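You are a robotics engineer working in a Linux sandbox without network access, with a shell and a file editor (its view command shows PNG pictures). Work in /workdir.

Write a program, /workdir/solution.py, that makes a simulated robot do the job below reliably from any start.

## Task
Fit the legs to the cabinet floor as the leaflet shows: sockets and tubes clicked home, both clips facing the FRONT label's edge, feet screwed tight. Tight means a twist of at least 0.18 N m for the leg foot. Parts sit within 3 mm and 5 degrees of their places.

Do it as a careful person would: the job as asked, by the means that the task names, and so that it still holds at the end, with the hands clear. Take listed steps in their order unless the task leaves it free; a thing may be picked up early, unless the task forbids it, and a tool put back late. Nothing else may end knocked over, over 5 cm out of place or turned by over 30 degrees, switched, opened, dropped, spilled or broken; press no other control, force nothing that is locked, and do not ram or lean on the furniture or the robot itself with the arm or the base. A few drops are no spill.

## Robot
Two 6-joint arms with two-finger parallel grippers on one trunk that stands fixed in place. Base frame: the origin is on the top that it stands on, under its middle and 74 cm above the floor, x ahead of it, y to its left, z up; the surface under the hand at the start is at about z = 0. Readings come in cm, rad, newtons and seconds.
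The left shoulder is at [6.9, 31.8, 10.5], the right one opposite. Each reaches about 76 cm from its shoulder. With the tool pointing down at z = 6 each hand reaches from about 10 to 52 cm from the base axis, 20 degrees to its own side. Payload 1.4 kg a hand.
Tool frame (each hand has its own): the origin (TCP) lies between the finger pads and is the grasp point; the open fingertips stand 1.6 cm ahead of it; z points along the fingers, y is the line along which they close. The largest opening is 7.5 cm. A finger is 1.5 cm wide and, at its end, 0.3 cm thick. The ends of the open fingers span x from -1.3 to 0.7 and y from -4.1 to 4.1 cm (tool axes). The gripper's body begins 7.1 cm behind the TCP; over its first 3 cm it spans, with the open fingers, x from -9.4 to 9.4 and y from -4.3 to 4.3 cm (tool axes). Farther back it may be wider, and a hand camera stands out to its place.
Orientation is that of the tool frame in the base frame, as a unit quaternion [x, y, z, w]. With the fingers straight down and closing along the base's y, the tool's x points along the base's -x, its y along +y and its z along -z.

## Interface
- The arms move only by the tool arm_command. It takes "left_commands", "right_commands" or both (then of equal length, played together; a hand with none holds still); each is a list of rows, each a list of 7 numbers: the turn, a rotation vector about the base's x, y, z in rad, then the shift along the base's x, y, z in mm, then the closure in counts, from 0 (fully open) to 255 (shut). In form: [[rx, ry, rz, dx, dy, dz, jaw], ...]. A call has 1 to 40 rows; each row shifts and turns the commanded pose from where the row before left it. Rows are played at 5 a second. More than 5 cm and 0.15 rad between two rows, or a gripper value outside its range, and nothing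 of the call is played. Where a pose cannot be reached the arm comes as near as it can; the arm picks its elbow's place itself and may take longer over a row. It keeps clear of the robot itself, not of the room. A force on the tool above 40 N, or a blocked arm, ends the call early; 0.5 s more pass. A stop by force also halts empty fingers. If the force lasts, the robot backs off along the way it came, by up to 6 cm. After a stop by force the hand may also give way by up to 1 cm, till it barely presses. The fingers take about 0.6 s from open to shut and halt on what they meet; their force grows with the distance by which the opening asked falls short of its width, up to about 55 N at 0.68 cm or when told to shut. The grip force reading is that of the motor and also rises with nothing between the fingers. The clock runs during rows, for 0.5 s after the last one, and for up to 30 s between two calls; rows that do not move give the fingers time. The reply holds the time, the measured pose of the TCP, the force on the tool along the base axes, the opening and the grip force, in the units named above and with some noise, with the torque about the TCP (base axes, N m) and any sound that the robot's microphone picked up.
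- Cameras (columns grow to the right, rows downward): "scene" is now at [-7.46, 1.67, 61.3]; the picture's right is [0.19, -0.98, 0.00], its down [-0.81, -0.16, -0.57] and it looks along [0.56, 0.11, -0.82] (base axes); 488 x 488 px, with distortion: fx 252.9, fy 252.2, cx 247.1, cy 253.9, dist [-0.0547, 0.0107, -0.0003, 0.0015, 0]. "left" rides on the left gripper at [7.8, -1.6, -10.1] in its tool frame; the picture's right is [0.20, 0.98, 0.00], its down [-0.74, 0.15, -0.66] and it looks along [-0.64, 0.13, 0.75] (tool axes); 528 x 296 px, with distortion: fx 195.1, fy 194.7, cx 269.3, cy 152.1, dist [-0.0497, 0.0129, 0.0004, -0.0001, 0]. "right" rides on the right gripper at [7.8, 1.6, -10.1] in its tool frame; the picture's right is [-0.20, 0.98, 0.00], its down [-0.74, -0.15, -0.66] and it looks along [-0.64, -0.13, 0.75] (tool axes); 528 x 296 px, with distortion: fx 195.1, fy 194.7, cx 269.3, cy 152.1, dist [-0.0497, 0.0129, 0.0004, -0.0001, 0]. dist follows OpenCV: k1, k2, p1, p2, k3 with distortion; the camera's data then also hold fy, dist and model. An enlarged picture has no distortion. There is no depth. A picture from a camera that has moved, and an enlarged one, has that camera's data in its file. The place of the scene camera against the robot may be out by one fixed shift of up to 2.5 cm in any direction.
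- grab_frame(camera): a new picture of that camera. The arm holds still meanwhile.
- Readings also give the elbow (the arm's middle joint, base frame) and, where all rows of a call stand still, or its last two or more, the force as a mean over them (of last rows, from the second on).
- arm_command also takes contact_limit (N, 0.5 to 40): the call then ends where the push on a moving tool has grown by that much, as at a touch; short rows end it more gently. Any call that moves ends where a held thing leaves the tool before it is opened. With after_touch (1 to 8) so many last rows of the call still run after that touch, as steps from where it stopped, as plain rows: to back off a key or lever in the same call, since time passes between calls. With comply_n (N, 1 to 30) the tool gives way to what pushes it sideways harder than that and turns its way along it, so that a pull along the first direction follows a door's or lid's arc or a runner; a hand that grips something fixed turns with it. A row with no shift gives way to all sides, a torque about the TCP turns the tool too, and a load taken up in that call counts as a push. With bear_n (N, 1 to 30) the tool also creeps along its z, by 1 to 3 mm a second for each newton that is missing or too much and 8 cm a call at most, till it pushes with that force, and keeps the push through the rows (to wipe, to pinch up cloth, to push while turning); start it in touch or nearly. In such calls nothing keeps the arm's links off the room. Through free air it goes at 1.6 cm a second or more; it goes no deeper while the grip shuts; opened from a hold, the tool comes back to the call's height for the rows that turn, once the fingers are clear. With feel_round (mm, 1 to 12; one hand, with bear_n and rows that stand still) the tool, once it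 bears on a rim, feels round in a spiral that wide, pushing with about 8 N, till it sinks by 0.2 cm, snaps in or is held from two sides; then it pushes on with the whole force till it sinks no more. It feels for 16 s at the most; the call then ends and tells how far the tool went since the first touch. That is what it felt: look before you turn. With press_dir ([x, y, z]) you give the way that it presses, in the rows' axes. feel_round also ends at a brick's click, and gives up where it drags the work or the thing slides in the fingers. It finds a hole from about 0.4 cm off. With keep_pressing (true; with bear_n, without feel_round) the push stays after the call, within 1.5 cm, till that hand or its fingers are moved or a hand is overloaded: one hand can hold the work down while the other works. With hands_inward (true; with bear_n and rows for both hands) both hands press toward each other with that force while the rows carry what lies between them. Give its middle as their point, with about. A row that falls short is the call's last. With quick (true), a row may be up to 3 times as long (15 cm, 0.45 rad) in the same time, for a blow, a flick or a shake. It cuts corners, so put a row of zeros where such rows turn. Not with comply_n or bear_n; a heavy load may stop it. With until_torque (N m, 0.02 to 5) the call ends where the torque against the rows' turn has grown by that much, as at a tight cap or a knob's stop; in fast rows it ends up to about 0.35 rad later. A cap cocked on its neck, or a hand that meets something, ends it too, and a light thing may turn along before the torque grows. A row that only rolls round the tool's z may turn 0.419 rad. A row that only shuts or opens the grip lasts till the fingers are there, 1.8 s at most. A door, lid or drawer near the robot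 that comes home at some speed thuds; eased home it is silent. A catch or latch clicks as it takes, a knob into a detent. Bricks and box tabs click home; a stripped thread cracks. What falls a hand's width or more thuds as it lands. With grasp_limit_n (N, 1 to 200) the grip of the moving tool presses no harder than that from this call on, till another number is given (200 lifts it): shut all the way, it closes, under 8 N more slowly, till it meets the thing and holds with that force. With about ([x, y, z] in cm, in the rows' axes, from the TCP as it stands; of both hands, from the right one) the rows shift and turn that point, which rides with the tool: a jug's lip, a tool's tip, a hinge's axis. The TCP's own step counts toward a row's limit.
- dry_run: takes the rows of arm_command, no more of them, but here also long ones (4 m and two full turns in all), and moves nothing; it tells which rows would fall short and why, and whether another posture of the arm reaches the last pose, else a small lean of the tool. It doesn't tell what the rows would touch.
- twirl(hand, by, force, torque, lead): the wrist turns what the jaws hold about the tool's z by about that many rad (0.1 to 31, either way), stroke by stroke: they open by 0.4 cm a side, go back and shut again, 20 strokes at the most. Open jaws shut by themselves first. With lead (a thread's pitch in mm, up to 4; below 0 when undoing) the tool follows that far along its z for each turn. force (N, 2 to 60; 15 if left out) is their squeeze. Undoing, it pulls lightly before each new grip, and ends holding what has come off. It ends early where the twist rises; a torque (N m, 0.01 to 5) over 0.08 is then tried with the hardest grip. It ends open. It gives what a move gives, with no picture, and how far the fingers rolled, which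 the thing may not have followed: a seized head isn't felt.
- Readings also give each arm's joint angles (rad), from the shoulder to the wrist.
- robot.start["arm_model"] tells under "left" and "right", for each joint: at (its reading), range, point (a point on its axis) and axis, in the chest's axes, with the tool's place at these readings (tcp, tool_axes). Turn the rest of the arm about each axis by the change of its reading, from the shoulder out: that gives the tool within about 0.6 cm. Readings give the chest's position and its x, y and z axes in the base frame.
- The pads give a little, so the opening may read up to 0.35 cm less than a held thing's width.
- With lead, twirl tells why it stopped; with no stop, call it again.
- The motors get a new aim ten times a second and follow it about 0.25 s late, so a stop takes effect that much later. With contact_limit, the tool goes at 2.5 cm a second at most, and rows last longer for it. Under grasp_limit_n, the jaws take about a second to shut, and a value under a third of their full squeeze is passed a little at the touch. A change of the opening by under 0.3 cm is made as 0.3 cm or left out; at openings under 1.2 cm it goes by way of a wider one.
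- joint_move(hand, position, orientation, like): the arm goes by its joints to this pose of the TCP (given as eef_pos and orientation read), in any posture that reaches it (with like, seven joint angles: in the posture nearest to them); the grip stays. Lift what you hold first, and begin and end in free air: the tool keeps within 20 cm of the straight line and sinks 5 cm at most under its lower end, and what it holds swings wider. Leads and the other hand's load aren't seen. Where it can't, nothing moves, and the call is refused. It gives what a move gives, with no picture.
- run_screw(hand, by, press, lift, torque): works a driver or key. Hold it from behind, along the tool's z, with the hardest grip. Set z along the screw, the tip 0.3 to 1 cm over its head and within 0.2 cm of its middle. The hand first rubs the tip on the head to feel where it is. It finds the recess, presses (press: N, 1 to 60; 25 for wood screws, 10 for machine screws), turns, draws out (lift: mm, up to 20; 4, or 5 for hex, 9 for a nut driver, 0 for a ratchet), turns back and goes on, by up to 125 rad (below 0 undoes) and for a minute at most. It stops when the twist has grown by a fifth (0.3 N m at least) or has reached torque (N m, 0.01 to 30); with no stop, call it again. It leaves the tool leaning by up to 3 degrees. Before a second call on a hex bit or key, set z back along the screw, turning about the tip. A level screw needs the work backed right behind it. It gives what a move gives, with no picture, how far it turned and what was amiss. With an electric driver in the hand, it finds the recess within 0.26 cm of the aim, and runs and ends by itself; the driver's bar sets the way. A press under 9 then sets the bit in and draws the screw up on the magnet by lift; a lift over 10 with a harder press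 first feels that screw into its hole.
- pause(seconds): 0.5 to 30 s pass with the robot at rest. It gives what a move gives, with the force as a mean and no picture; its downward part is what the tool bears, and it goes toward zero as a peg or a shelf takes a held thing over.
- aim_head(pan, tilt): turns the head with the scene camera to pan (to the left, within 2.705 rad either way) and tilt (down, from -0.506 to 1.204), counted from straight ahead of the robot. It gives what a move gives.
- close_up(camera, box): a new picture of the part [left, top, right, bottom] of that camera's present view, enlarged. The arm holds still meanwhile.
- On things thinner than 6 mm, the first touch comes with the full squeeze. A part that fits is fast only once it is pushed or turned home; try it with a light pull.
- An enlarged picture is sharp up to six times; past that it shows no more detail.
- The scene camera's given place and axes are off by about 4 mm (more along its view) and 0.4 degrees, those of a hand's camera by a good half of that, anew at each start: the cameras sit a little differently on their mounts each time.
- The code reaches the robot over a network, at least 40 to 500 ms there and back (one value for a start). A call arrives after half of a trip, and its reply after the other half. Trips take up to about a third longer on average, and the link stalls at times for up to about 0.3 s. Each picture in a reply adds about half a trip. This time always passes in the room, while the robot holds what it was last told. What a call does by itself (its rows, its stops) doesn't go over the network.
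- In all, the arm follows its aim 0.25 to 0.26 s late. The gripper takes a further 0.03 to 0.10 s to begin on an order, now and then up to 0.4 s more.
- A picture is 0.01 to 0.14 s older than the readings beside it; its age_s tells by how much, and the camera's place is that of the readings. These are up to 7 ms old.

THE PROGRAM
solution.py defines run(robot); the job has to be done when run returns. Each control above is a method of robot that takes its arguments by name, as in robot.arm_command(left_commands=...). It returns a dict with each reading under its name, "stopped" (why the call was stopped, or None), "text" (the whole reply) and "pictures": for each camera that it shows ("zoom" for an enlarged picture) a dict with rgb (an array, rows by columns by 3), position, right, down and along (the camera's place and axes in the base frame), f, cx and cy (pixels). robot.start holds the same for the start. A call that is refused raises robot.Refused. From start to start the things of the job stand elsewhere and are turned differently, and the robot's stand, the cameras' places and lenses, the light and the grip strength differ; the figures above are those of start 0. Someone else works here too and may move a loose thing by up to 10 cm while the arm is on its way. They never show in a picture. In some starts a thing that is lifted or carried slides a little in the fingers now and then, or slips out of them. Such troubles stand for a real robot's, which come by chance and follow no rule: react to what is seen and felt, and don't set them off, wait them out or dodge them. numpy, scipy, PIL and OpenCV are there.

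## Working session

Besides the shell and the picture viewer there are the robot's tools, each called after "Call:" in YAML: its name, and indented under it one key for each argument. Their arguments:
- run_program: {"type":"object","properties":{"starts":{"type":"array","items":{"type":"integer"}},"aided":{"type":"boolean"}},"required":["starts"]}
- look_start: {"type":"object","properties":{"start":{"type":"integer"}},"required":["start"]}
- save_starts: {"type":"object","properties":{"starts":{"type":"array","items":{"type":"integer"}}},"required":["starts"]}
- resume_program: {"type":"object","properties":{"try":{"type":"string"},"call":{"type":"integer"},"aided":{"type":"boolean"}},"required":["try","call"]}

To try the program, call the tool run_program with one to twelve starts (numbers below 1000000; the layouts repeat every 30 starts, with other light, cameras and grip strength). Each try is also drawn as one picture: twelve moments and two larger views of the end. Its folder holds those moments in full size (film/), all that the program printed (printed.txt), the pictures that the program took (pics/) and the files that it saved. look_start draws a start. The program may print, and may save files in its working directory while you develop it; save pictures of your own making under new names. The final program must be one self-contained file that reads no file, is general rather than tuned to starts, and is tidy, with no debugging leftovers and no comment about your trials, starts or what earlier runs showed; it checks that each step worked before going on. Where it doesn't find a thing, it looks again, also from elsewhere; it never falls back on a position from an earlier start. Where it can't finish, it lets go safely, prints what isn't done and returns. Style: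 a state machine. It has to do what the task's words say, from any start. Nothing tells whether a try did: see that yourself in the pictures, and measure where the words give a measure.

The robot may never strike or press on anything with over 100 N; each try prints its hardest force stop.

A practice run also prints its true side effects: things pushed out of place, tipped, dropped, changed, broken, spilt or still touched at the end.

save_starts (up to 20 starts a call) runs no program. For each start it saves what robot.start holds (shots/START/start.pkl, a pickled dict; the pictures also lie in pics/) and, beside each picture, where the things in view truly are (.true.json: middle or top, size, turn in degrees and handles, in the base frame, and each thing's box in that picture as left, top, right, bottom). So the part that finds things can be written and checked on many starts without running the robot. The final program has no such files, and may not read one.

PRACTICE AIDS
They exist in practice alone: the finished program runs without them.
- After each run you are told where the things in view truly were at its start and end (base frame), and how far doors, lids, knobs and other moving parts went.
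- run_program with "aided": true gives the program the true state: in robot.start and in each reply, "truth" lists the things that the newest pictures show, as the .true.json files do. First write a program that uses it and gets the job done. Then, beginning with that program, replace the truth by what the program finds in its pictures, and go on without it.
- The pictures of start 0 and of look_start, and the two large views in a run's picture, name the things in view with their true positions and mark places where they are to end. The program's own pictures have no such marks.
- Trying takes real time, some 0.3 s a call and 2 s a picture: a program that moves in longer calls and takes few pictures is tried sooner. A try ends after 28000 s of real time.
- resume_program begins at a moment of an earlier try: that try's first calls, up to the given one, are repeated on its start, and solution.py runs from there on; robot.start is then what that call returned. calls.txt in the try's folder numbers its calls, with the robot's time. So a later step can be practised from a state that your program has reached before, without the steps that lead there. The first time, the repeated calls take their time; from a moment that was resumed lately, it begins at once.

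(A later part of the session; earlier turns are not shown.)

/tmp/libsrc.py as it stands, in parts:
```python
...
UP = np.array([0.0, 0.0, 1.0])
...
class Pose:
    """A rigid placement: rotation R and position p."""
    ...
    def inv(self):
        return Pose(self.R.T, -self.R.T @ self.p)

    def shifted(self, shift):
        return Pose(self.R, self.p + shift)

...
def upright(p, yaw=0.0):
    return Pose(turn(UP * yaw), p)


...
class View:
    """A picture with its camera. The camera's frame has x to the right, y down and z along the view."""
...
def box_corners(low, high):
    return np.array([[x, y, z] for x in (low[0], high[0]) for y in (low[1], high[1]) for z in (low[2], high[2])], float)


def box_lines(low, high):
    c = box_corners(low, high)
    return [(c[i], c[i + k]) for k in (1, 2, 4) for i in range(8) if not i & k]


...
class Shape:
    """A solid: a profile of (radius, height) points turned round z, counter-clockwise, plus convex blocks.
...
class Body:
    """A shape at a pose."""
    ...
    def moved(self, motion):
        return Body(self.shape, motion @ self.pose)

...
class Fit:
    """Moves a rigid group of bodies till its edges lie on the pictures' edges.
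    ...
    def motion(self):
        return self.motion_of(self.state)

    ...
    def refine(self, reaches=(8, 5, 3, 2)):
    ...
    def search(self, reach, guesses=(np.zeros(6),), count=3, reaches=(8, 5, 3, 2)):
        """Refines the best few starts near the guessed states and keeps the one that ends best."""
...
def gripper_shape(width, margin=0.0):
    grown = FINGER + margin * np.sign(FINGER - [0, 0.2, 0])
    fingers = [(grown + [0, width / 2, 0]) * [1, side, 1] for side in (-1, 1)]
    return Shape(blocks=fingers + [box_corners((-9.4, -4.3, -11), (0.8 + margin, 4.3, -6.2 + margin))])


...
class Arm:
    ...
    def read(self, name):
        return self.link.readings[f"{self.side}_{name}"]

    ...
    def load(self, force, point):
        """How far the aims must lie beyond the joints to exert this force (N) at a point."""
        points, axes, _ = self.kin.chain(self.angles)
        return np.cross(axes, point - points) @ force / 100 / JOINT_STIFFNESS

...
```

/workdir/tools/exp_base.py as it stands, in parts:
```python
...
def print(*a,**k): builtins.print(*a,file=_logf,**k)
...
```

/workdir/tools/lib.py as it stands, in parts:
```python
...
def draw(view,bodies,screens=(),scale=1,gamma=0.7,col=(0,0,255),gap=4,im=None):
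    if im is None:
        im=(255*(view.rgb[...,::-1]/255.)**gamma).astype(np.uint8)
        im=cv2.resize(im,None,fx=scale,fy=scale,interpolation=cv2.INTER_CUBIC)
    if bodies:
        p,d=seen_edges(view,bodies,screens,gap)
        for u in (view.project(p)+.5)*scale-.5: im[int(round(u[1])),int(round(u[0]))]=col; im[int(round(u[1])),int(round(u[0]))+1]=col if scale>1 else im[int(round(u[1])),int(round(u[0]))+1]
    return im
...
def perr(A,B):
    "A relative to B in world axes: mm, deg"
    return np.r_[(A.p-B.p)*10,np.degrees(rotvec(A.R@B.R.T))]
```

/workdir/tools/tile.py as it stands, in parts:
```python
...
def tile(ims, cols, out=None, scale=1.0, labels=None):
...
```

```bash
cd /workdir; cat src/f_arm.py src/g_calib.py; cat tools/exp_base.py tools/lib.py tools/mk.sh; cat exp/e3.py
```

```text
# ---------------------------------------------------------------- driving the arms

JOINT_STIFFNESS = np.array([80.0, 80, 80, 10, 10, 10])
JOINT_DRAG = np.array([5, 19, 15, 14, 11, 13]) * 1e-3
FULL_OPENING = 7.5


class Trouble(Exception):
    """A step did not go as planned."""


class Link:
    """The robot, with its newest readings and all that it was heard to do."""

    def __init__(self, robot):
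        self.robot, self.readings = robot, dict(robot.start)

    def call(self, control, **arguments):
        try:
            reply = getattr(self.robot, control)(**arguments)
        except self.robot.Refused as refusal:
            raise Trouble(f"{control} was refused: {refusal}") from refusal
        self.readings.update(reply)
        return reply

    def picture(self, camera, box=None):
        if box is None:
            return View(self.call("grab_frame", camera=camera)["pictures"][camera])
        return View(self.call("close_up", camera=camera, box=[float(b) for b in box])["pictures"]["zoom"])


def eased(count):
    """Shares of a way for so many rows, slow at both ends."""
    speed = np.minimum(np.minimum(np.arange(count) + 0.7, np.arange(count)[::-1] + 0.5), 2.5)
    return np.cumsum(speed) / speed.sum()


class Arm:
    """One arm with soft, sticky joints. Its angles and poses are the true ones: the readings plus learnt offsets."""

    def __init__(self, link, side):
        self.link, self.side = link, side
        start = link.robot.start
        self.kin = Kinematics(start["arm_model"][side], start["chest position"])
        self.offsets = np.zeros(6)
        self.mount_error = Pose()
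        self.drag = np.array([-JOINT_DRAG, JOINT_DRAG])
        self.jaw = 255 * max(0.0, 1 - self.width / FULL_OPENING)
        self.aim = None

    def read(self, name):
        return self.link.readings[f"{self.side}_{name}"]

    @property
    def motor_angles(self):
        return self.kin.from_reading(self.read("joint angles"))

    @property
    def angles(self):
        return self.motor_angles + self.offsets

    @property
    def pose(self):
        return self.kin.forward(self.angles)

    @property
    def width(self):
        return self.read("width")

    def solve(self, R, p):
        """Joint angles for poses, and the room that the motors have left to their limits."""
        return self.kin.inverse(R, p, self.offsets)

    def angles_for(self, pose):
        q, room = self.solve(pose.R, pose.p)
        if room < -0.02:
            raise Trouble(f"the {self.side} hand cannot reach {pose.p.round(1)}")
        return q

    def relax(self):
        """Sets the commanded pose to the present one, which makes it known again after a stop."""
        q = np.clip(self.motor_angles, self.kin.low + 0.005, self.kin.high - 0.005)
        pose = self.kin.forward(q)
        self.link.call("joint_move", hand=self.side, position=pose.p.tolist(), like=self.kin.to_reading(q),
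                       orientation=Rotation.from_matrix(pose.R).as_quat().tolist())
        self.aim = q

    def play(self, aims, jaws=None, **options):
        """Sends motor angles, one set for each row, and returns the last reply."""
        if self.aim is None:
            self.relax()
        rows, last, jaws = [], self.kin.forward(self.aim), [self.jaw] * len(aims) if jaws is None else jaws
        for aim, jaw in zip(aims, jaws):
            self.aim, self.jaw = np.clip(aim, self.kin.low + 0.002, self.kin.high - 0.002), jaw
            pose = self.kin.forward(self.aim)
            step = np.r_[rotvec(pose.R @ last.R.T), 10 * (pose.p - last.p)]
            pieces = max(1, math.ceil(max(np.linalg.norm(step[:3]) / 0.147, np.linalg.norm(step[3:]) / 49)))
            rows += [[*(step / pieces).tolist(), float(round(jaw))]] * pieces
            last = pose
        for first in range(0, len(rows), 40):
            reply = self.link.call("arm_command", **{f"{self.side}_commands": rows[first:first + 40]}, **options)
            if reply["stopped"]:
                self.aim = None
                break
        return reply

    def aims_along(self, path):
        """Motor aims that lead each joint by its drag, so that the arm truly follows the path."""
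        if self.aim is None:
            self.relax()
        path = np.vstack([self.angles, path])
        lead, aims = np.clip(self.aim - self.motor_angles, *self.drag), []
        for step, q in zip(np.diff(path, axis=0), path[1:]):
            lead = np.clip(lead + 14 * step, *self.drag)
            aims.append(q - self.offsets + lead)
        return aims

    def follow(self, path, rest=1, **options):
        """Takes the arm along a path of joint angles through free air."""
        before = self.angles
        aims = self.aims_along(path)
        reply = self.play(aims + aims[-1:] * rest, **options)
        if reply["stopped"]:
            raise Trouble(f"the {self.side} arm was stopped: {reply['stopped']}")
        ending = np.vstack([before, path])[-4:]
        self.learn_drag(ending[-1] - ending[0], before)
        return reply

    def learn_drag(self, last_way, before):
        lag = self.aim - self.motor_angles
        for joint in np.nonzero((np.abs(last_way) > 0.004) & (np.abs(self.angles - before) > 0.003))[0]:
            side, usual = int(last_way[joint] > 0), JOINT_DRAG[joint] * np.sign(last_way[joint])
            seen = np.clip(lag[joint], usual - JOINT_DRAG[joint] * 0.7, usual + JOINT_DRAG[joint] * 0.7)
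            self.drag[side, joint] += 0.25 * (seen - self.drag[side, joint])

    def straight_path(self, goal, step=2.0, turn_step=0.12, start=None):
        start = start or self.pose
        length = max(np.linalg.norm(goal.p - start.p) / step, np.linalg.norm(rotvec(goal.R @ start.R.T)) / turn_step)
        return [self.angles_for(start.toward(goal, share)) for share in eased(math.ceil(length + 1.4))]

    def go_straight(self, goal, step=2.0, **options):
        return self.follow(self.straight_path(goal, step), **options)

    def joint_path(self, goal, start=None, step=4.0):
        start = self.angles if start is None else start
        poses = [self.kin.forward(start + share * (goal - start)) for share in np.linspace(0, 1, 7)]
        length = 6 * max(max(np.linalg.norm(a.p - b.p) / step, np.linalg.norm(rotvec(a.R @ b.R.T)) / 0.14)
                         for a, b in zip(poses, poses[1:]))
        return [start + share * (goal - start) for share in eased(math.ceil(length + 1.6))]

    def miss(self, goal):
        pose = self.pose
        return np.linalg.norm(goal.p - pose.p), np.linalg.norm(rotvec(goal.R @ pose.R.T))

    def settle(self, goal, within=0.12, tries=4):
        """Nudges the sticky joints till the tool is at the goal."""
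        target = self.angles_for(goal)
        for _ in range(tries):
            away, turned = self.miss(goal)
            if away < within and turned < 0.02:
                break
            self.follow([self.angles + self.nudge(target - self.angles)], rest=1)
        return self.miss(goal)[0]

    def nudge(self, error):
        """The joint steps that mend an error, with as few of the joints moved as will do."""
        weighted = self.kin.jacobian(self.angles) * np.array([1, 1, 1, 6, 6, 6])[:, None]
        free = np.abs(error) > 0.002
        if not free.any():
            return error
        step = np.zeros(6)
        step[free] = np.linalg.lstsq(weighted[:, free], weighted @ error, rcond=None)[0]
        return step

    def load(self, force, point):
        """How far the aims must lie beyond the joints to exert this force (N) at a point."""
        points, axes, _ = self.kin.chain(self.angles)
        return np.cross(axes, point - points) @ force / 100 / JOINT_STIFFNESS

    def set_opening(self, width, rows=1, **options):
        if self.aim is None:
            self.relax()
        jaws = np.linspace(self.jaw, 255 * np.clip(1 - width / FULL_OPENING, 0, 1), rows + 1)[1:]
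        return self.play([self.aim] * rows, jaws, **options)


# ---------------------------------------------------------------- calibration

OFFSET_SLACK = np.radians([0.7, 0.7, 0.7, 2.0, 2.0, 2.0])
MOUNT_SLACK = np.array([0.3, 0.3, 0.3, 0.008, 0.008, 0.008])
SIGHTING_NOISE = np.array([0.06, 0.06, 0.06, 0.003, 0.003, 0.003])


def small_motion(state):
    return Pose(turn(state[3:]), state[:3])


class Calibration:
    """Finds the joints' offsets, the hand cameras' true mounts and the board's place from sightings of the board."""

    def __init__(self, arms, board_guess):
        self.arms = arms
        self.guess = np.r_[board_guess.p[:2], board_guess.yaw]
        self.state = np.zeros(3 + 12 * len(arms))
        self.sightings = []
        self.mount_priors = {side: (np.zeros(6), np.diag(1 / MOUNT_SLACK)) for side in arms}

    def unpack(self, state):
        x, y, yaw = self.guess + state[:3]
        return upright([x, y, BOARD_TOP], yaw), dict(zip(self.arms, state[3:].reshape(-1, 2, 6)))

    @property
    def board(self):
        return self.unpack(self.state)[0]

    def add(self, side, motor_angles, mount, camera_on_board, spread):
        weights = np.linalg.cholesky(np.linalg.inv(spread + np.diag(SIGHTING_NOISE ** 2))).T
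        self.sightings.append((side, motor_angles, mount, camera_on_board.inv(), weights))

    def residuals(self, state):
        board, per_arm = self.unpack(state)
        terms = [state[:3] / [1.5, 1.5, 0.012]]
        for side, (offsets, mount) in per_arm.items():
            mean, weights = self.mount_priors[side]
            terms += [offsets / OFFSET_SLACK, weights @ (mount - mean)]
        for side, angles, told_mount, board_in_camera, weights in self.sightings:
            offsets, mount = per_arm[side]
            camera = self.arms[side].kin.forward(angles + offsets) @ told_mount @ small_motion(mount)
            error = board_in_camera @ board.inv() @ camera
            term = weights @ np.r_[error.p, rotvec(error.R)]
            terms.append(term / (1 + term @ term / 30) ** 0.25)
        return np.concatenate(terms)

    def solve(self):
        self.state = least_squares(self.residuals, self.state, x_scale="jac", ftol=1e-4).x
        for side, (offsets, mount) in self.unpack(self.state)[1].items():
            self.arms[side].offsets, self.arms[side].mount_error = offsets.copy(), small_motion(mount)


import pickle, time, builtins
LOG=[]
_logf=open('log.txt','w',buffering=1)
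def print(*a,**k): builtins.print(*a,file=_logf,**k)
np.set_printoptions(precision=2,suppress=True,linewidth=170)
def save(name,obj): pickle.dump(obj,open(name+'.pkl','wb'))
DOWN=np.diag([-1.,1,-1])
def toolR(az,tilt=0,roll=0,side=0):
    return turn(UP*az)@turn([side,0,0])@turn([0,-tilt,0])@turn(UP*roll)@DOWN
def az_of(a,p): return math.atan2(p[1]-a.kin.base[1],p[0]-a.kin.base[0])
class X:
    def __init__(s,robot):
        if 'arm_model' not in robot.start: robot.start['arm_model']=pickle.load(open('/workdir/shots/1/start.pkl','rb'))['arm_model']
        s.link=Link(robot); s.arms={h:Arm(s.link,h) for h in HANDS}; s.known={}
        B=s.things('cabinet')[0]['centre']; s.board=upright([B[0],B[1],2.0]); s.cal=Calibration(s.arms,s.board)
    def things(s,name): return [t for t in s.link.readings['truth'] if name in t['name']]
    def rep(s,a,tag='',goal=None):
        L=s.link.readings; h=a.side
        print(tag,'t',L['t'],'p',a.pose.p,'err' if goal else '',np.r_[(a.pose.p-goal.p)*10,np.degrees(rotvec(a.pose.R@goal.R.T))].round(1) if goal else '','F',L[h+'_ft_force'],'M',L[h+'_moment'],'w',L[h+'_width'],L[h+'_finger_force'], [l for l in L['text'].split('\n') if not l.startswith(('left_','right_','chest','head pan','t:','right joints','left joints','taken'))])
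    def pic(s,cam,box=None,tag=''):
        v=s.link.picture(cam,box); L=s.link.readings
        if cam!='scene':
            a=s.arms[cam]; v.mount=Pose(Rotation.from_quat(a.read('orientation')).as_matrix(),a.read('eef_pos')).inv()@v.told; v.pose=a.pose@v.mount@a.mount_error
        LOG.append(dict(tag=tag,cam=cam,pic=list(L['pictures'].values())[0],read={k:v for k,v in L.items() if k not in('pictures','arm_model','truth')},truth=L.get('truth'),campose=(v.pose.R,v.pose.p),tool={h:(a.pose.R,a.pose.p) for h,a in s.arms.items()}))
        return v
    def zoom(s,cam,v,p,rad,tag=''):
        c=v.project(np.array(p,float)); k=rad*v.scale_at(np.array(p,float))
        return s.pic(cam,[max(0,c[0]-k),max(0,c[1]-k),min(v.size[0],c[0]+k),min(v.size[1],c[1]+k)],tag)
    def sight(s,a):
        v=s.pic(a.side,tag='hand'); g=Body(gripper_shape(a.width,0.4),a.pose)
        f=Fit([v],[Body(BOARD,s.cal.board)],v.pose,[1,1,1,.08,.08,.08],[g]).search(35,[[0,0,0,0,0,r] for r in np.arange(-.12,.121,.03)],count=4)
        print('sight',round(f.match,2),f.count,f.state*[10,10,10,57,57,57])
        if f.match>0.7: s.cal.add(a.side,a.motor_angles,v.mount,s.cal.board.inv()@f.motion.inv()@v.pose,f.spread); s.cal.solve()
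    def calibrate(s,a):
        B=s.board.p; sg=1 if a.side=='left' else -1
        for d,tilt,roll in (([-3,sg*9,12],.25,0),([-3,sg*4,11],.2,1.2),([-8,sg*2,8],.1,-1.0),([0,sg*2,8],.5,0)):
            p=B+d; s.go(a,Pose(toolR(az_of(a,p),tilt,roll),p)); s.sight(a)
        print('cal',np.degrees(a.offsets),a.mount_error.p,s.cal.board.p)
    def go(s,a,P): a.follow(a.joint_path(a.angles_for(P)))
    def park(s,a):
        q=a.angles; q1=np.array([q[0],-0.3,1.4,1.3,0,0]); q2=np.array([0.5*(1 if a.side=='left' else -1),-0.9,2.0,1.0,0,0])
        a.follow(a.joint_path(q1)+a.joint_path(q2,q1))
import glob,os
_src=''.join(open(f).read() for f in sorted(glob.glob('/workdir/src/[a-y]_*.py')))
open('/tmp/libsrc.py','w').write(_src)
exec(compile(_src,'/tmp/libsrc.py','exec'))
import pickle,json,sys,time
np.set_printoptions(precision=3,suppress=True,linewidth=170)
from tile import tile
def readpose(e,h): return Pose(Rotation.from_quat(e['read'][h+'_orientation']).as_matrix(),e['read'][h+'_eef_pos'])
def draw(view,bodies,screens=(),scale=1,gamma=0.7,col=(0,0,255),gap=4,im=None):
    if im is None:
        im=(255*(view.rgb[...,::-1]/255.)**gamma).astype(np.uint8)
        im=cv2.resize(im,None,fx=scale,fy=scale,interpolation=cv2.INTER_CUBIC)
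    if bodies:
        p,d=seen_edges(view,bodies,screens,gap)
        for u in (view.project(p)+.5)*scale-.5: im[int(round(u[1])),int(round(u[0]))]=col; im[int(round(u[1])),int(round(u[0]))+1]=col if scale>1 else im[int(round(u[1])),int(round(u[0]))+1]
    return im
def kins():
    d=pickle.load(open('/workdir/shots/1/start.pkl','rb'))
    return {h:Kinematics(d['arm_model'][h],[0,0,10.5]) for h in HANDS}
def perr(A,B):
    "A relative to B in world axes: mm, deg"
    return np.r_[(A.p-B.p)*10,np.degrees(rotvec(A.R@B.R.T))]
#!/bin/bash
# mk.sh exp_file : builds an experiment as solution.py
cd /workdir; cat src/[a-y]_*.py tools/exp_base.py $1 > solution.py; python3 -c "import ast;ast.parse(open('solution.py').read())"
def run(robot):
    x=X(robot); L,R=x.arms['left'],x.arms['right']
    truth=list(x.link.readings['truth'])
    x.park(R)
    for a,jobs in ((L,(('socket',3.3,(33,19)),('clip',1.95,(47,20)))),(R,(('tube',7.0,(20,-36)),('leg foot',4.2,(16,-53))))):
        x.calibrate(a)
        for w in (7.5,4,0): a.set_opening(w); x.pic(a.side,[190,95,350,185],'finger')
        a.set_opening(7.5)
        for name,z,near in jobs:
            t=min([t for t in truth if name in t['name']],key=lambda t:np.hypot(t['centre'][0]-near[0],t['centre'][1]-near[1]))
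            p=np.array([*t['centre'][:2],z])+(x.cal.board.p-x.board.p); az=az_of(a,p); roll=0
            if name=='clip':
                y=np.radians(t['yaw']); p[:2]+=0.8*np.array([-np.sin(y),np.cos(y)]); roll=wrap(y+np.pi/2-az)
            G=Pose(toolR(az,0.1,roll),p); H=Pose(toolR(az,0.3,roll),[*p[:2],16])
            x.go(a,Pose(toolR(az_of(a,a.pose.p),0.5),[*a.pose.p[:2],18])); x.go(a,H); a.go_straight(G.shifted(UP*5)); x.rep(a,'hover',G.shifted(UP*5))
            v=x.pic(a.side,tag='hover'+name); x.zoom(a.side,v,t['centre'],5.5,'hoverz'+name)
            a.go_straight(G,step=1.5); x.rep(a,'down',G); a.settle(G); x.rep(a,'settled',G)
            a.set_opening(0,grasp_limit_n=40); x.rep(a,'grip',G)
            a.go_straight(H); x.rep(a,'lift',H)
            v=x.pic(a.side,tag='held'+name); x.zoom(a.side,v,a.pose.p,4.5,'heldz'+name)
            sg=1 if a.side=='left' else -1
            x.link.call('aim_head',pan=0.1*sg,tilt=0.6)
            for k,d in enumerate(([0.25,-sg,0.1],[-0.25,-sg,0.5])):
                z=unit(d); c=unit(np.array([-7,0,61])-[22,0,42]); xx=unit(c-z*(c@z)); xx=-xx
                P=Pose(np.array([xx,np.cross(z,xx),z]).T,[22,-sg*2,42])
                x.go(a,P); x.rep(a,'show')
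                v=x.pic('scene',tag='show'+name); x.zoom('scene',v,a.pose([0,0,2 if name=='tube' else 1]),7,'showz'+name)
            x.go(a,H); a.go_straight(G.shifted(UP*2)); a.settle(G.shifted(UP*2)); a.go_straight(G,step=0.7); x.rep(a,'put',G); a.set_opening(7.5,rows=3); a.go_straight(H)
            save('log',LOG)
        x.park(a)
```

```bash
cd /workdir/tools; cat tile.py; cat > an6.py <<'E'
from lib import *
L=pickle.load(open('../runs/009_start14/log.pkl','rb'))
for i,e in enumerate(L): print(i,e['tag'],e['cam'],e['pic']['rgb'].shape,round(e['pic']['f']),e['read']['left_width'],e['read']['right_width'])
print(L[8]['truth'])
E
python3 an6.py
```

```text
import sys, cv2, numpy as np
def tile(ims, cols, out=None, scale=1.0, labels=None):
    ims=[cv2.imread(i) if isinstance(i,str) else i for i in ims]
    if scale!=1: ims=[cv2.resize(i,None,fx=scale,fy=scale,interpolation=cv2.INTER_CUBIC if scale>1 else cv2.INTER_AREA) for i in ims]
    h=max(i.shape[0] for i in ims); w=max(i.shape[1] for i in ims)
    rows=(len(ims)+cols-1)//cols
    o=np.zeros((rows*h,cols*w,3),np.uint8)
    for k,i in enumerate(ims):
        r,c=divmod(k,cols)
        if i.ndim==2: i=cv2.cvtColor(i,cv2.COLOR_GRAY2BGR)
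        o[r*h:r*h+i.shape[0],c*w:c*w+i.shape[1]]=i
        if labels: cv2.putText(o,str(labels[k]),(c*w+4,r*h+16),0,0.55,(0,255,255),2)
    if out: cv2.imwrite(out,o)
    return o
if __name__=='__main__':
    tile(sys.argv[4:],int(sys.argv[2]),sys.argv[1],float(sys.argv[3]),[s.split('/')[-1][:-4] for s in sys.argv[4:]])
0 hand left (296, 528, 3) 195 7.5 7.5
1 hand left (296, 528, 3) 195 7.5 7.5
2 hand left (296, 528, 3) 195 7.5 7.5
3 hand left (296, 528, 3) 195 7.5 7.5
4 finger left (296, 528, 3) 634 7.5 7.5
5 finger left (296, 528, 3) 634 4.0 7.5
6 finger left (296, 528, 3) 634 0.0 7.5
7 hoversocket left (296, 528, 3) 195 7.5 7.5
8 hoverzsocket left (296, 528, 3) 443 7.5 7.5
9 heldsocket left (296, 528, 3) 195 4.21 7.5
10 heldzsocket left (296, 528, 3) 421 4.21 7.5
11 showsocket scene (488, 488, 3) 232 4.21 7.5
12 showzsocket scene (488, 488, 3) 1200 4.21 7.5
13 showsocket scene (488, 488, 3) 232 4.21 7.5
14 showzsocket scene (488, 488, 3) 1201 4.21 7.5
15 hoverclip left (296, 528, 3) 195 7.5 7.5
16 hoverzclip left (296, 528, 3) 422 7.5 7.5
17 heldclip left (296, 528, 3) 195 4.33 7.5
18 heldzclip left (296, 528, 3) 421 4.33 7.5
19 showclip scene (488, 488, 3) 232 4.33 7.5
20 showzclip scene (488, 488, 3) 1196 4.33 7.5
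21 showclip scene (488, 488, 3) 232 4.33 7.5
22 showzclip scene (488, 488, 3) 1198 4.33 7.5
23 hand right (296, 528, 3) 195 7.5 7.5
24 hand right (296, 528, 3) 195 7.5 7.5
25 hand right (296, 528, 3) 195 7.5 7.5
26 hand right (296, 528, 3) 195 7.5 7.5
27 finger right (296, 528, 3) 634 7.5 7.5
28 finger right (296, 528, 3) 634 7.5 4.0
29 finger right (296, 528, 3) 634 7.5 0.0
30 hovertube right (296, 528, 3) 195 7.5 7.46
31 hoverztube right (296, 528, 3) 457 7.5 7.46
32 heldtube right (296, 528, 3) 195 7.5 3.3
33 heldztube right (296, 528, 3) 411 7.5 3.3
34 showtube scene (488, 488, 3) 232 7.5 3.3
35 showztube scene (488, 488, 3) 1209 7.5 3.3
36 showtube scene (488, 488, 3) 232 7.5 3.3
37 showztube scene (488, 488, 3) 1176 7.5 3.3
38 hoverleg foot right (296, 528, 3) 195 7.5 7.5
39 hoverzleg foot right (296, 528, 3) 453 7.5 7.5
40 heldleg foot right (296, 528, 3) 195 7.5 5.28
41 heldzleg foot right (296, 528, 3) 413 7.5 5.28
42 showleg foot scene (488, 488, 3) 232 7.5 5.26
43 showzleg foot scene (488, 488, 3) 1212 7.5 5.26
44 showleg foot scene (488, 488, 3) 232 7.5 5.26
45 showzleg foot scene (488, 488, 3) 1188 7.5 5.26
[{'name': 'cabinet floor', 'centre': [32.0, -9.0, 1.1], 'size': [40.0, 26.0, 1.8], 'yaw': -90.0, 'tilt': 0, 'foot_top_z': [0.2, 2.0]}, {'name': 'toe kick clip', 'centre': [47.4, 19.8, 0.9], 'size': [5.2, 5.9, 1.8], 'yaw': -49.0, 'tilt': 0, 'foot_top_z': [0.0, 1.8]}, {'name': 'toe kick clip', 'centre': [46.2, 32.0, 0.9], 'size': [5.2, 5.9, 1.8], 'yaw': -171.0, 'tilt': 0, 'foot_top_z': [0.0, 1.8]}, {'name': 'leg socket', 'centre': [16.5, 20.1, 1.9], 'size': [5.8, 5.8, 3.7], 'yaw': -82.0, 'tilt': 0, 'foot_top_z': [0.0, 3.7]}, {'name': 'leg tube', 'centre': [20.6, -35.8, 4.4], 'size': [4.2, 4.2, 8.8], 'yaw': -64.0, 'tilt': 0, 'foot_top_z': [0.0, 8.8]}, {'name':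 'leg foot', 'centre': [16.5, -53.1, 2.3], 'size': [5.4, 5.4, 4.6], 'yaw': 73.0, 'tilt': 0, 'foot_top_z': [0.0, 4.6]}, {'name': 'leg socket', 'centre': [25.0, 30.7, 1.9], 'size': [5.8, 5.8, 3.7], 'yaw': -172.0, 'tilt': 0, 'foot_top_z': [0.0, 3.7]}, {'name': 'leg tube', 'centre': [31.4, -37.7, 2.1], 'size': [4.2, 4.2, 8.8], 'yaw': -16.0, 'tilt': 84, 'foot_top_z': [-0.4, 4.7]}, {'name': 'leg foot', 'centre': [54.5, -48.1, 2.3], 'size': [5.4, 5.4, 4.6], 'yaw': -31.0, 'tilt': 0, 'foot_top_z': [0.0, 4.6]}, {'name': 'leg socket', 'centre': [33.1, 19.4, 1.9], 'size': [5.8, 5.8, 3.7], 'yaw': -83.0, 'tilt': 0, 'foot_top_z': [0.0, 3.7]}, {'name': 'leg tube', 'centre': [39.7, -36.1, 4.4], 'size': [4.2, 4.2, 8.8], 'yaw': -83.0, 'tilt': 0, 'foot_top_z': [0.0, 8.8]}, {'name': 'leg foot', 'centre': [44.7, -43.8, 2.3], 'size': [5.4, 5.4, 4.6], 'yaw': 154.0, 'tilt': 0, 'foot_top_z': [0.0, 4.6]}, {'name': 'leg socket', 'centre': [35.5, 31.6, 1.9], 'size': [5.8, 5.8, 3.7], 'yaw': 120.0, 'tilt': 0, 'foot_top_z': [0.0, 3.7]}, {'name': 'leg tube', 'centre': [46.6, -34.9, 4.4], 'size': [4.2, 4.2, 8.8], 'yaw': -101.0, 'tilt': 0, 'foot_top_z': [0.0, 8.8]}, {'name': 'leg foot', 'centre': [48.1, -62.0, 2.3], 'size': [5.4, 5.4, 4.6], 'yaw': -176.0, 'tilt': 0, 'foot_top_z': [0.0, 4.6]}, {'name': 'foot holder', 'centre': [34.5, -48.5, 1.1], 'size': [14.0, 14.0, 2.2], 'yaw': -90.0, 'tilt': 0, 'foot_top_z': [0.0, 2.2]}]
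```

```bash
cd /workdir/tools; cat > an6.py <<'E'
from lib import *
L=pickle.load(open('../runs/009_start14/log.pkl','rb'))
ims=[(255*(e['pic']['rgb'][...,::-1]/255.)**0.6).astype(np.uint8) for e in L if e['tag'].startswith('showz')]
tile(ims,4,'../view/a.png')
E
python3 an6.py
```

```text
(no output)
```

View /workdir/view/a.png

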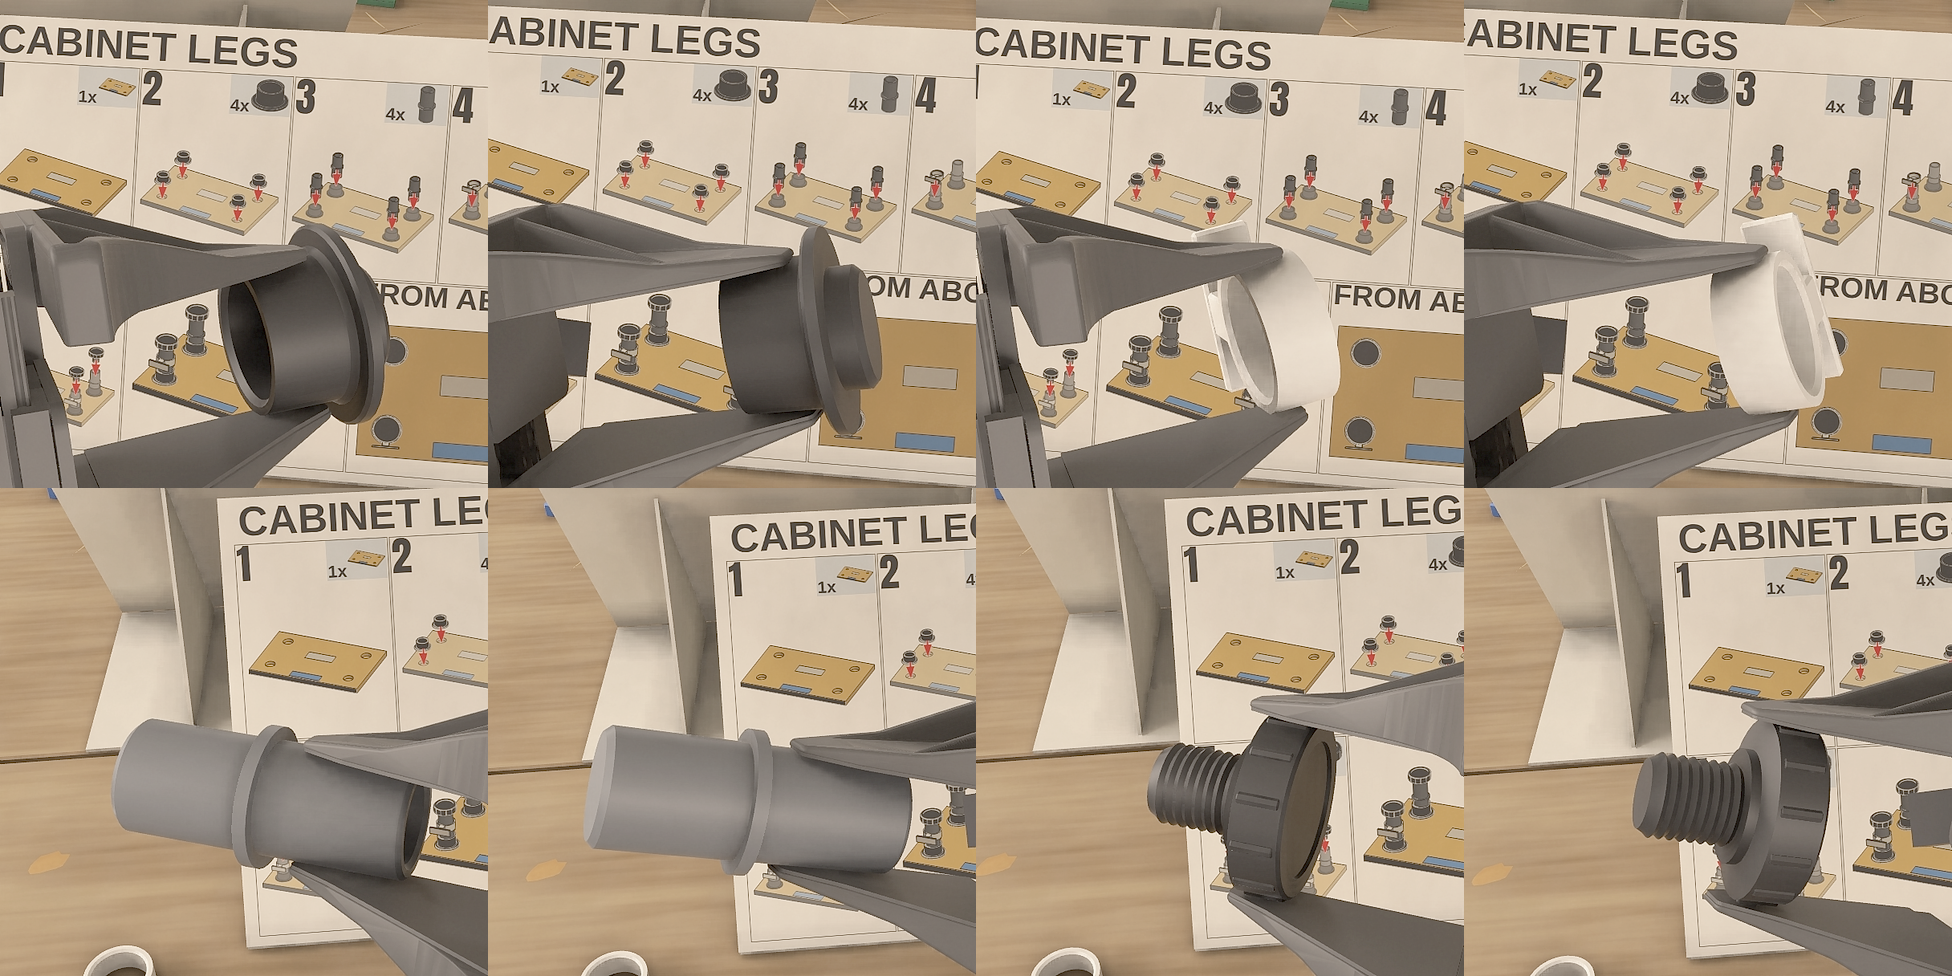

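```bash
cd /workdir/tools; cat > an7.py <<'E'
from lib import *
L=pickle.load(open('../runs/009_start14/log.pkl','rb'))
def socket(P):
    rs,hs,ch,tf,rc,ri,zb,ci=[P[k] for k in 'rs hs ch tf rc ri zb ci'.split()]
    return Shape([(0,0),(rs-ch,0),(rs,ch),(rs,hs),(2.9,hs),(2.9,hs+tf),(rc,hs+tf),(rc,3.7),(ri+ci,3.7),(ri,3.7-ci),(ri,zb),(0,zb)])
def tube(P):
    r,ch,z0,z1,ri,ci,rc=[P[k] for k in 'r ch z0 z1 ri ci rc'.split()]
    return Shape([(0,0),(r-ch,0),(r,ch),(r,z0),(rc,z0),(rc,z1),(r,z1),(r,8.8),(ri+ci,8.8),(ri,8.8-ci),(ri,3),(0,3)])
def foot(P):
    r,ch,z0,z1,rsh,rh,rr=[P[k] for k in 'r ch z0 z1 rsh rh rr'.split()]
    return Shape([(0,0),(r-ch,0),(r,ch),(r,z0),(rsh,z0),(rsh,z1),(rh,z1),(rh,4.6),(rr,4.6),(rr,4.45),(0,4.45)])
def clip(P):
    ro,ri,hr,x0,x1,z0,z1=[P[k] for k in 'ro ri hr x0 x1 z0 z1'.split()]
    lo,hi=(x0,-2.6,z0),(x1,2.6,z1)
    return Shape([(ri,0.9-hr),(ro,0.9-hr),(ro,0.9+hr),(ri,0.9+hr)],[box_corners(lo,hi)],box_lines(lo,hi))
PARTS=dict(socket=(socket,dict(rs=1.7,hs=1.1,ch=.15,tf=.4,rc=2.17,ri=1.75,zb=1.5,ci=.1),3.3),
 tube=(tube,dict(r=1.7,ch=.15,z0=4.,z1=4.4,ri=1.2,ci=.1,rc=2.1),7.0),
 foot=(foot,dict(r=1.15,ch=.2,z0=2.7,z1=3.0,rsh=1.7,rh=2.65,rr=2.2),4.2),
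 clip=(clip,dict(ro=2.2,ri=1.8,hr=.9,x0=3.3,x1=3.7,z0=0,z1=1.8),1.95))
def views(name):
    out=[]
    for e in L:
        t=e['tag']
        if name not in t or not any(t.startswith(k) for k in('showz','hoverz','heldz')): continue
        h='left' if name in('socket','clip') else 'right'
        v=View(e['pic']); T=Pose(*e['tool'][h]); g=Body(gripper_shape(e['read'][h+'_width'],0.12),T)
        if e['cam']=='scene': v.pose=v.pose.shifted(-np.array([1.0,1.3,1.3])*SG)
        else: v.pose=Pose(*e['campose'])
        zt=PARTS[name][2]
        if t.startswith('hoverz'):
            G=T.shifted(-UP*5); P=upright([*G.p[:2],0],G.yaw+np.pi); inhand=G.inv()@P
        else: P=T@inhand
        out.append((t,v,P,g))
    return out
SG=1
if __name__=='__main__':
  for SG in (1,-1):
    ims=[]
    for name,(mk,P,_) in PARTS.items():
        for t,v,pose,g in views(name):
            if t.startswith('showz'): ims.append(draw(v,[Body(mk(P),pose),g]))
    tile(ims,4,'../view/a%d.png'%SG,0.7)
E
python3 an7.py; python3 tile.py ../view/a.png 1 1 ../view/a1.png ../view/a-1.png
```

```text
Traceback (most recent call last):
  File "/workdir/tools/an7.py", line 41, in <module>
    if t.startswith('showz'): ims.append(draw(v,[Body(mk(P),pose),g]))
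                                         ~~~~^^^^^^^^^^^^^^^^^^^^^^^^
  File "/workdir/tools/lib.py", line 14, in draw
    p,d=seen_edges(view,bodies,screens,gap)
        ~~~~~~~~~~^^^^^^^^^^^^^^^^^^^^^^^^^
  File "/tmp/libsrc.py", line 370, in seen_edges
    p, d = body.shape.edges(body.pose.inv()(eye), min(spacing, 0.8))
           ~~~~~~~~~~~~~~~~^^^^^^^^^^^^^^^^^^^^^^^^^^^^^^^^^^^^^^^^^
  File "/tmp/libsrc.py", line 334, in edges
    points, directions, lifted = np.vstack(points), np.vstack(directions), np.vstack(lifted) - eye
                                 ~~~~~~~~~^^^^^^^^
ValueError: need at least one array to concatenate
[ WARN:0@0.008] global loadsave.cpp:275 findDecoder imread_('../view/a1.png'): can't open/read file: check file path/integrity
[ WARN:0@0.008] global loadsave.cpp:275 findDecoder imread_('../view/a-1.png'): can't open/read file: check file path/integrity
Traceback (most recent call last):
  File "/workdir/tools/tile.py", line 16, in <module>
    tile(sys.argv[4:],int(sys.argv[2]),sys.argv[1],float(sys.argv[3]),[s.split('/')[-1][:-4] for s in sys.argv[4:]])
    ~~~~^^^^^^^^^^^^^^^^^^^^^^^^^^^^^^^^^^^^^^^^^^^^^^^^^^^^^^^^^^^^^^^^^^^^^^^^^^^^^^^^^^^^^^^^^^^^^^^^^^^^^^^^^^^^
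  File "/workdir/tools/tile.py", line 5, in tile
    h=max(i.shape[0] for i in ims); w=max(i.shape[1] for i in ims)
  File "/workdir/tools/tile.py", line 5, in <genexpr>
    h=max(i.shape[0] for i in ims); w=max(i.shape[1] for i in ims)
          ^^^^^^^
AttributeError: 'NoneType' object has no attribute 'shape'
```

View /workdir/view/a.png

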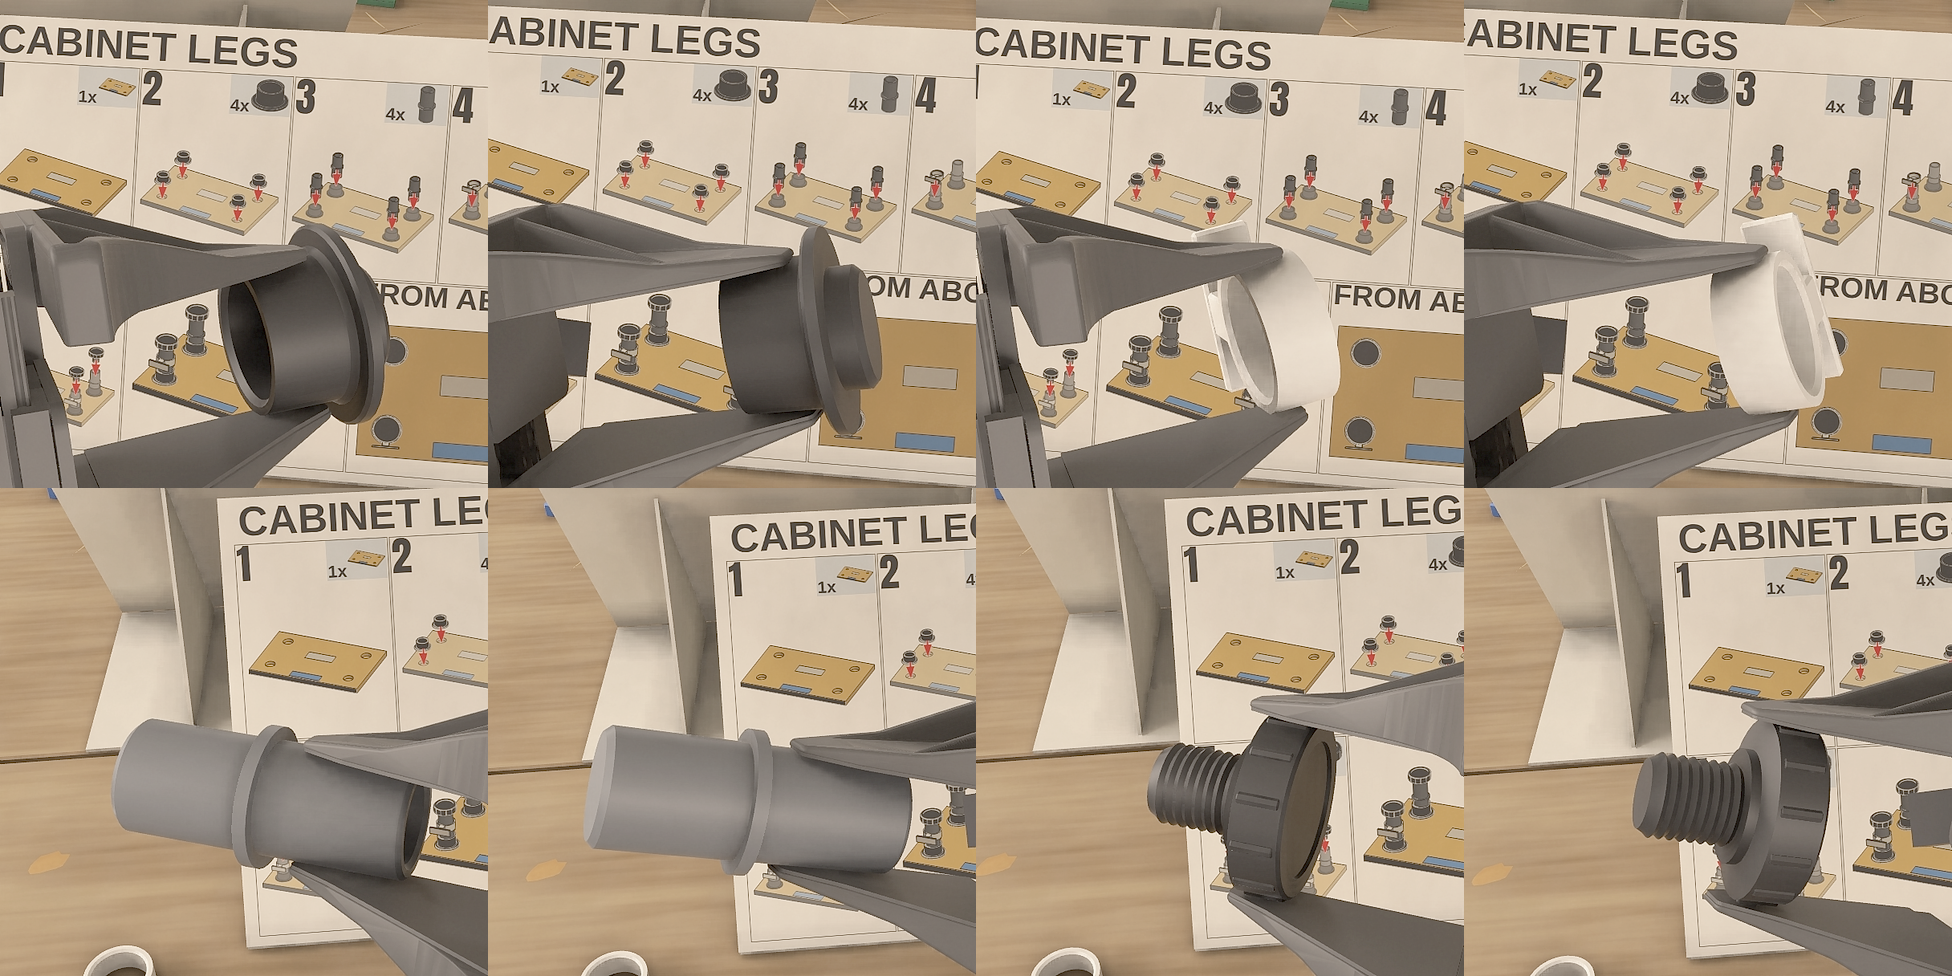

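```bash
cd /workdir/tools; python3 - <<'E'
s=open('an7.py').read()
s=s[:s.index("SG=1")]+'''SG=1
def fitpose(v,shape,pose,g,first):
    fr=Pose(pose.R,pose(shape.middle))
    f=Fit([v],[Body(shape,pose)],fr,[1,1,1,.1,.1,.1],[g] if g else [])
    if first: f.search(110 if v.rgb.shape[0]>400 else 40,count=5)
    else: f.refine((3,2))
    return f.motion@pose,f
if __name__=='__main__':
    ims=[];res={}
    for name,(mk,P,_) in PARTS.items():
        res[name]=[]
        for t,v,pose,g in views(name):
            sc=t.startswith('showz')
            p2,f=fitpose(v,mk(P),pose,None if sc else g,True)
            if sc: g=g.moved(Pose(None,f.motion(pose.p)-pose.p)); p2,f=fitpose(v,mk(P),p2,g,False)
            print(t,round(f.match,2),f.count,perr(p2,pose))
            res[name].append((t,v,p2,g))
            ims.append(draw(v,[Body(mk(P),p2)],[g],gamma=.6))
    tile(ims,4,'../view/a.png',0.9)
'''
open('an7.py','w').write(s)
E
python3 an7.py
```

```text
hoverzsocket 0.61 366 [-0.024  0.792 -4.389 -0.486  0.32  -0.156]
heldzsocket 0.6 389 [-3.03   0.46  -4.481  0.565  0.932  0.02 ]
showzsocket 0.33 436 [ 9.947 -1.978  9.738 -0.31  -0.091  0.139]
showzsocket 0.31 362 [ 6.646 -4.413 13.813 -1.032 -0.701 -1.991]
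hoverztube 0.66 324 [-1.918 -4.355  1.09  -0.989  0.214 -0.009]
heldztube 0.58 301 [-0.11   1.208 -1.46  -0.073  0.735  0.186]
showztube 0.26 406 [ 17.183 -24.416  25.012   0.456  -0.131  -0.811]
showztube 0.28 308 [-20.996 -21.939 -26.867   0.453   0.944  -2.077]
hoverzleg foot 0.41 249 [ -0.431 -10.109  -4.069  -7.2    -3.065  -0.151]
heldzleg foot 0.47 262 [ 0.914 -4.308  0.591 -1.837  1.532 -0.393]
showzleg foot 0.37 345 [-21.653 -25.266 -26.609  -2.969   1.032  -2.36 ]
showzleg foot 0.26 304 [ 3.278 -1.403  4.54   0.427  0.741 -1.638]
hoverzclip 0.55 274 [-5.161  1.339 -4.067  0.994 -0.159 -0.162]
heldzclip 0.48 283 [-0.508 -2.807 -1.429  1.43  -1.438  1.116]
showzclip 0.28 313 [  5.252 -23.719  15.148  -2.168  -2.152  -3.842]
showzclip 0.33 329 [ 8.288 -1.59  21.327  1.078 -4.646 -0.21 ]
```

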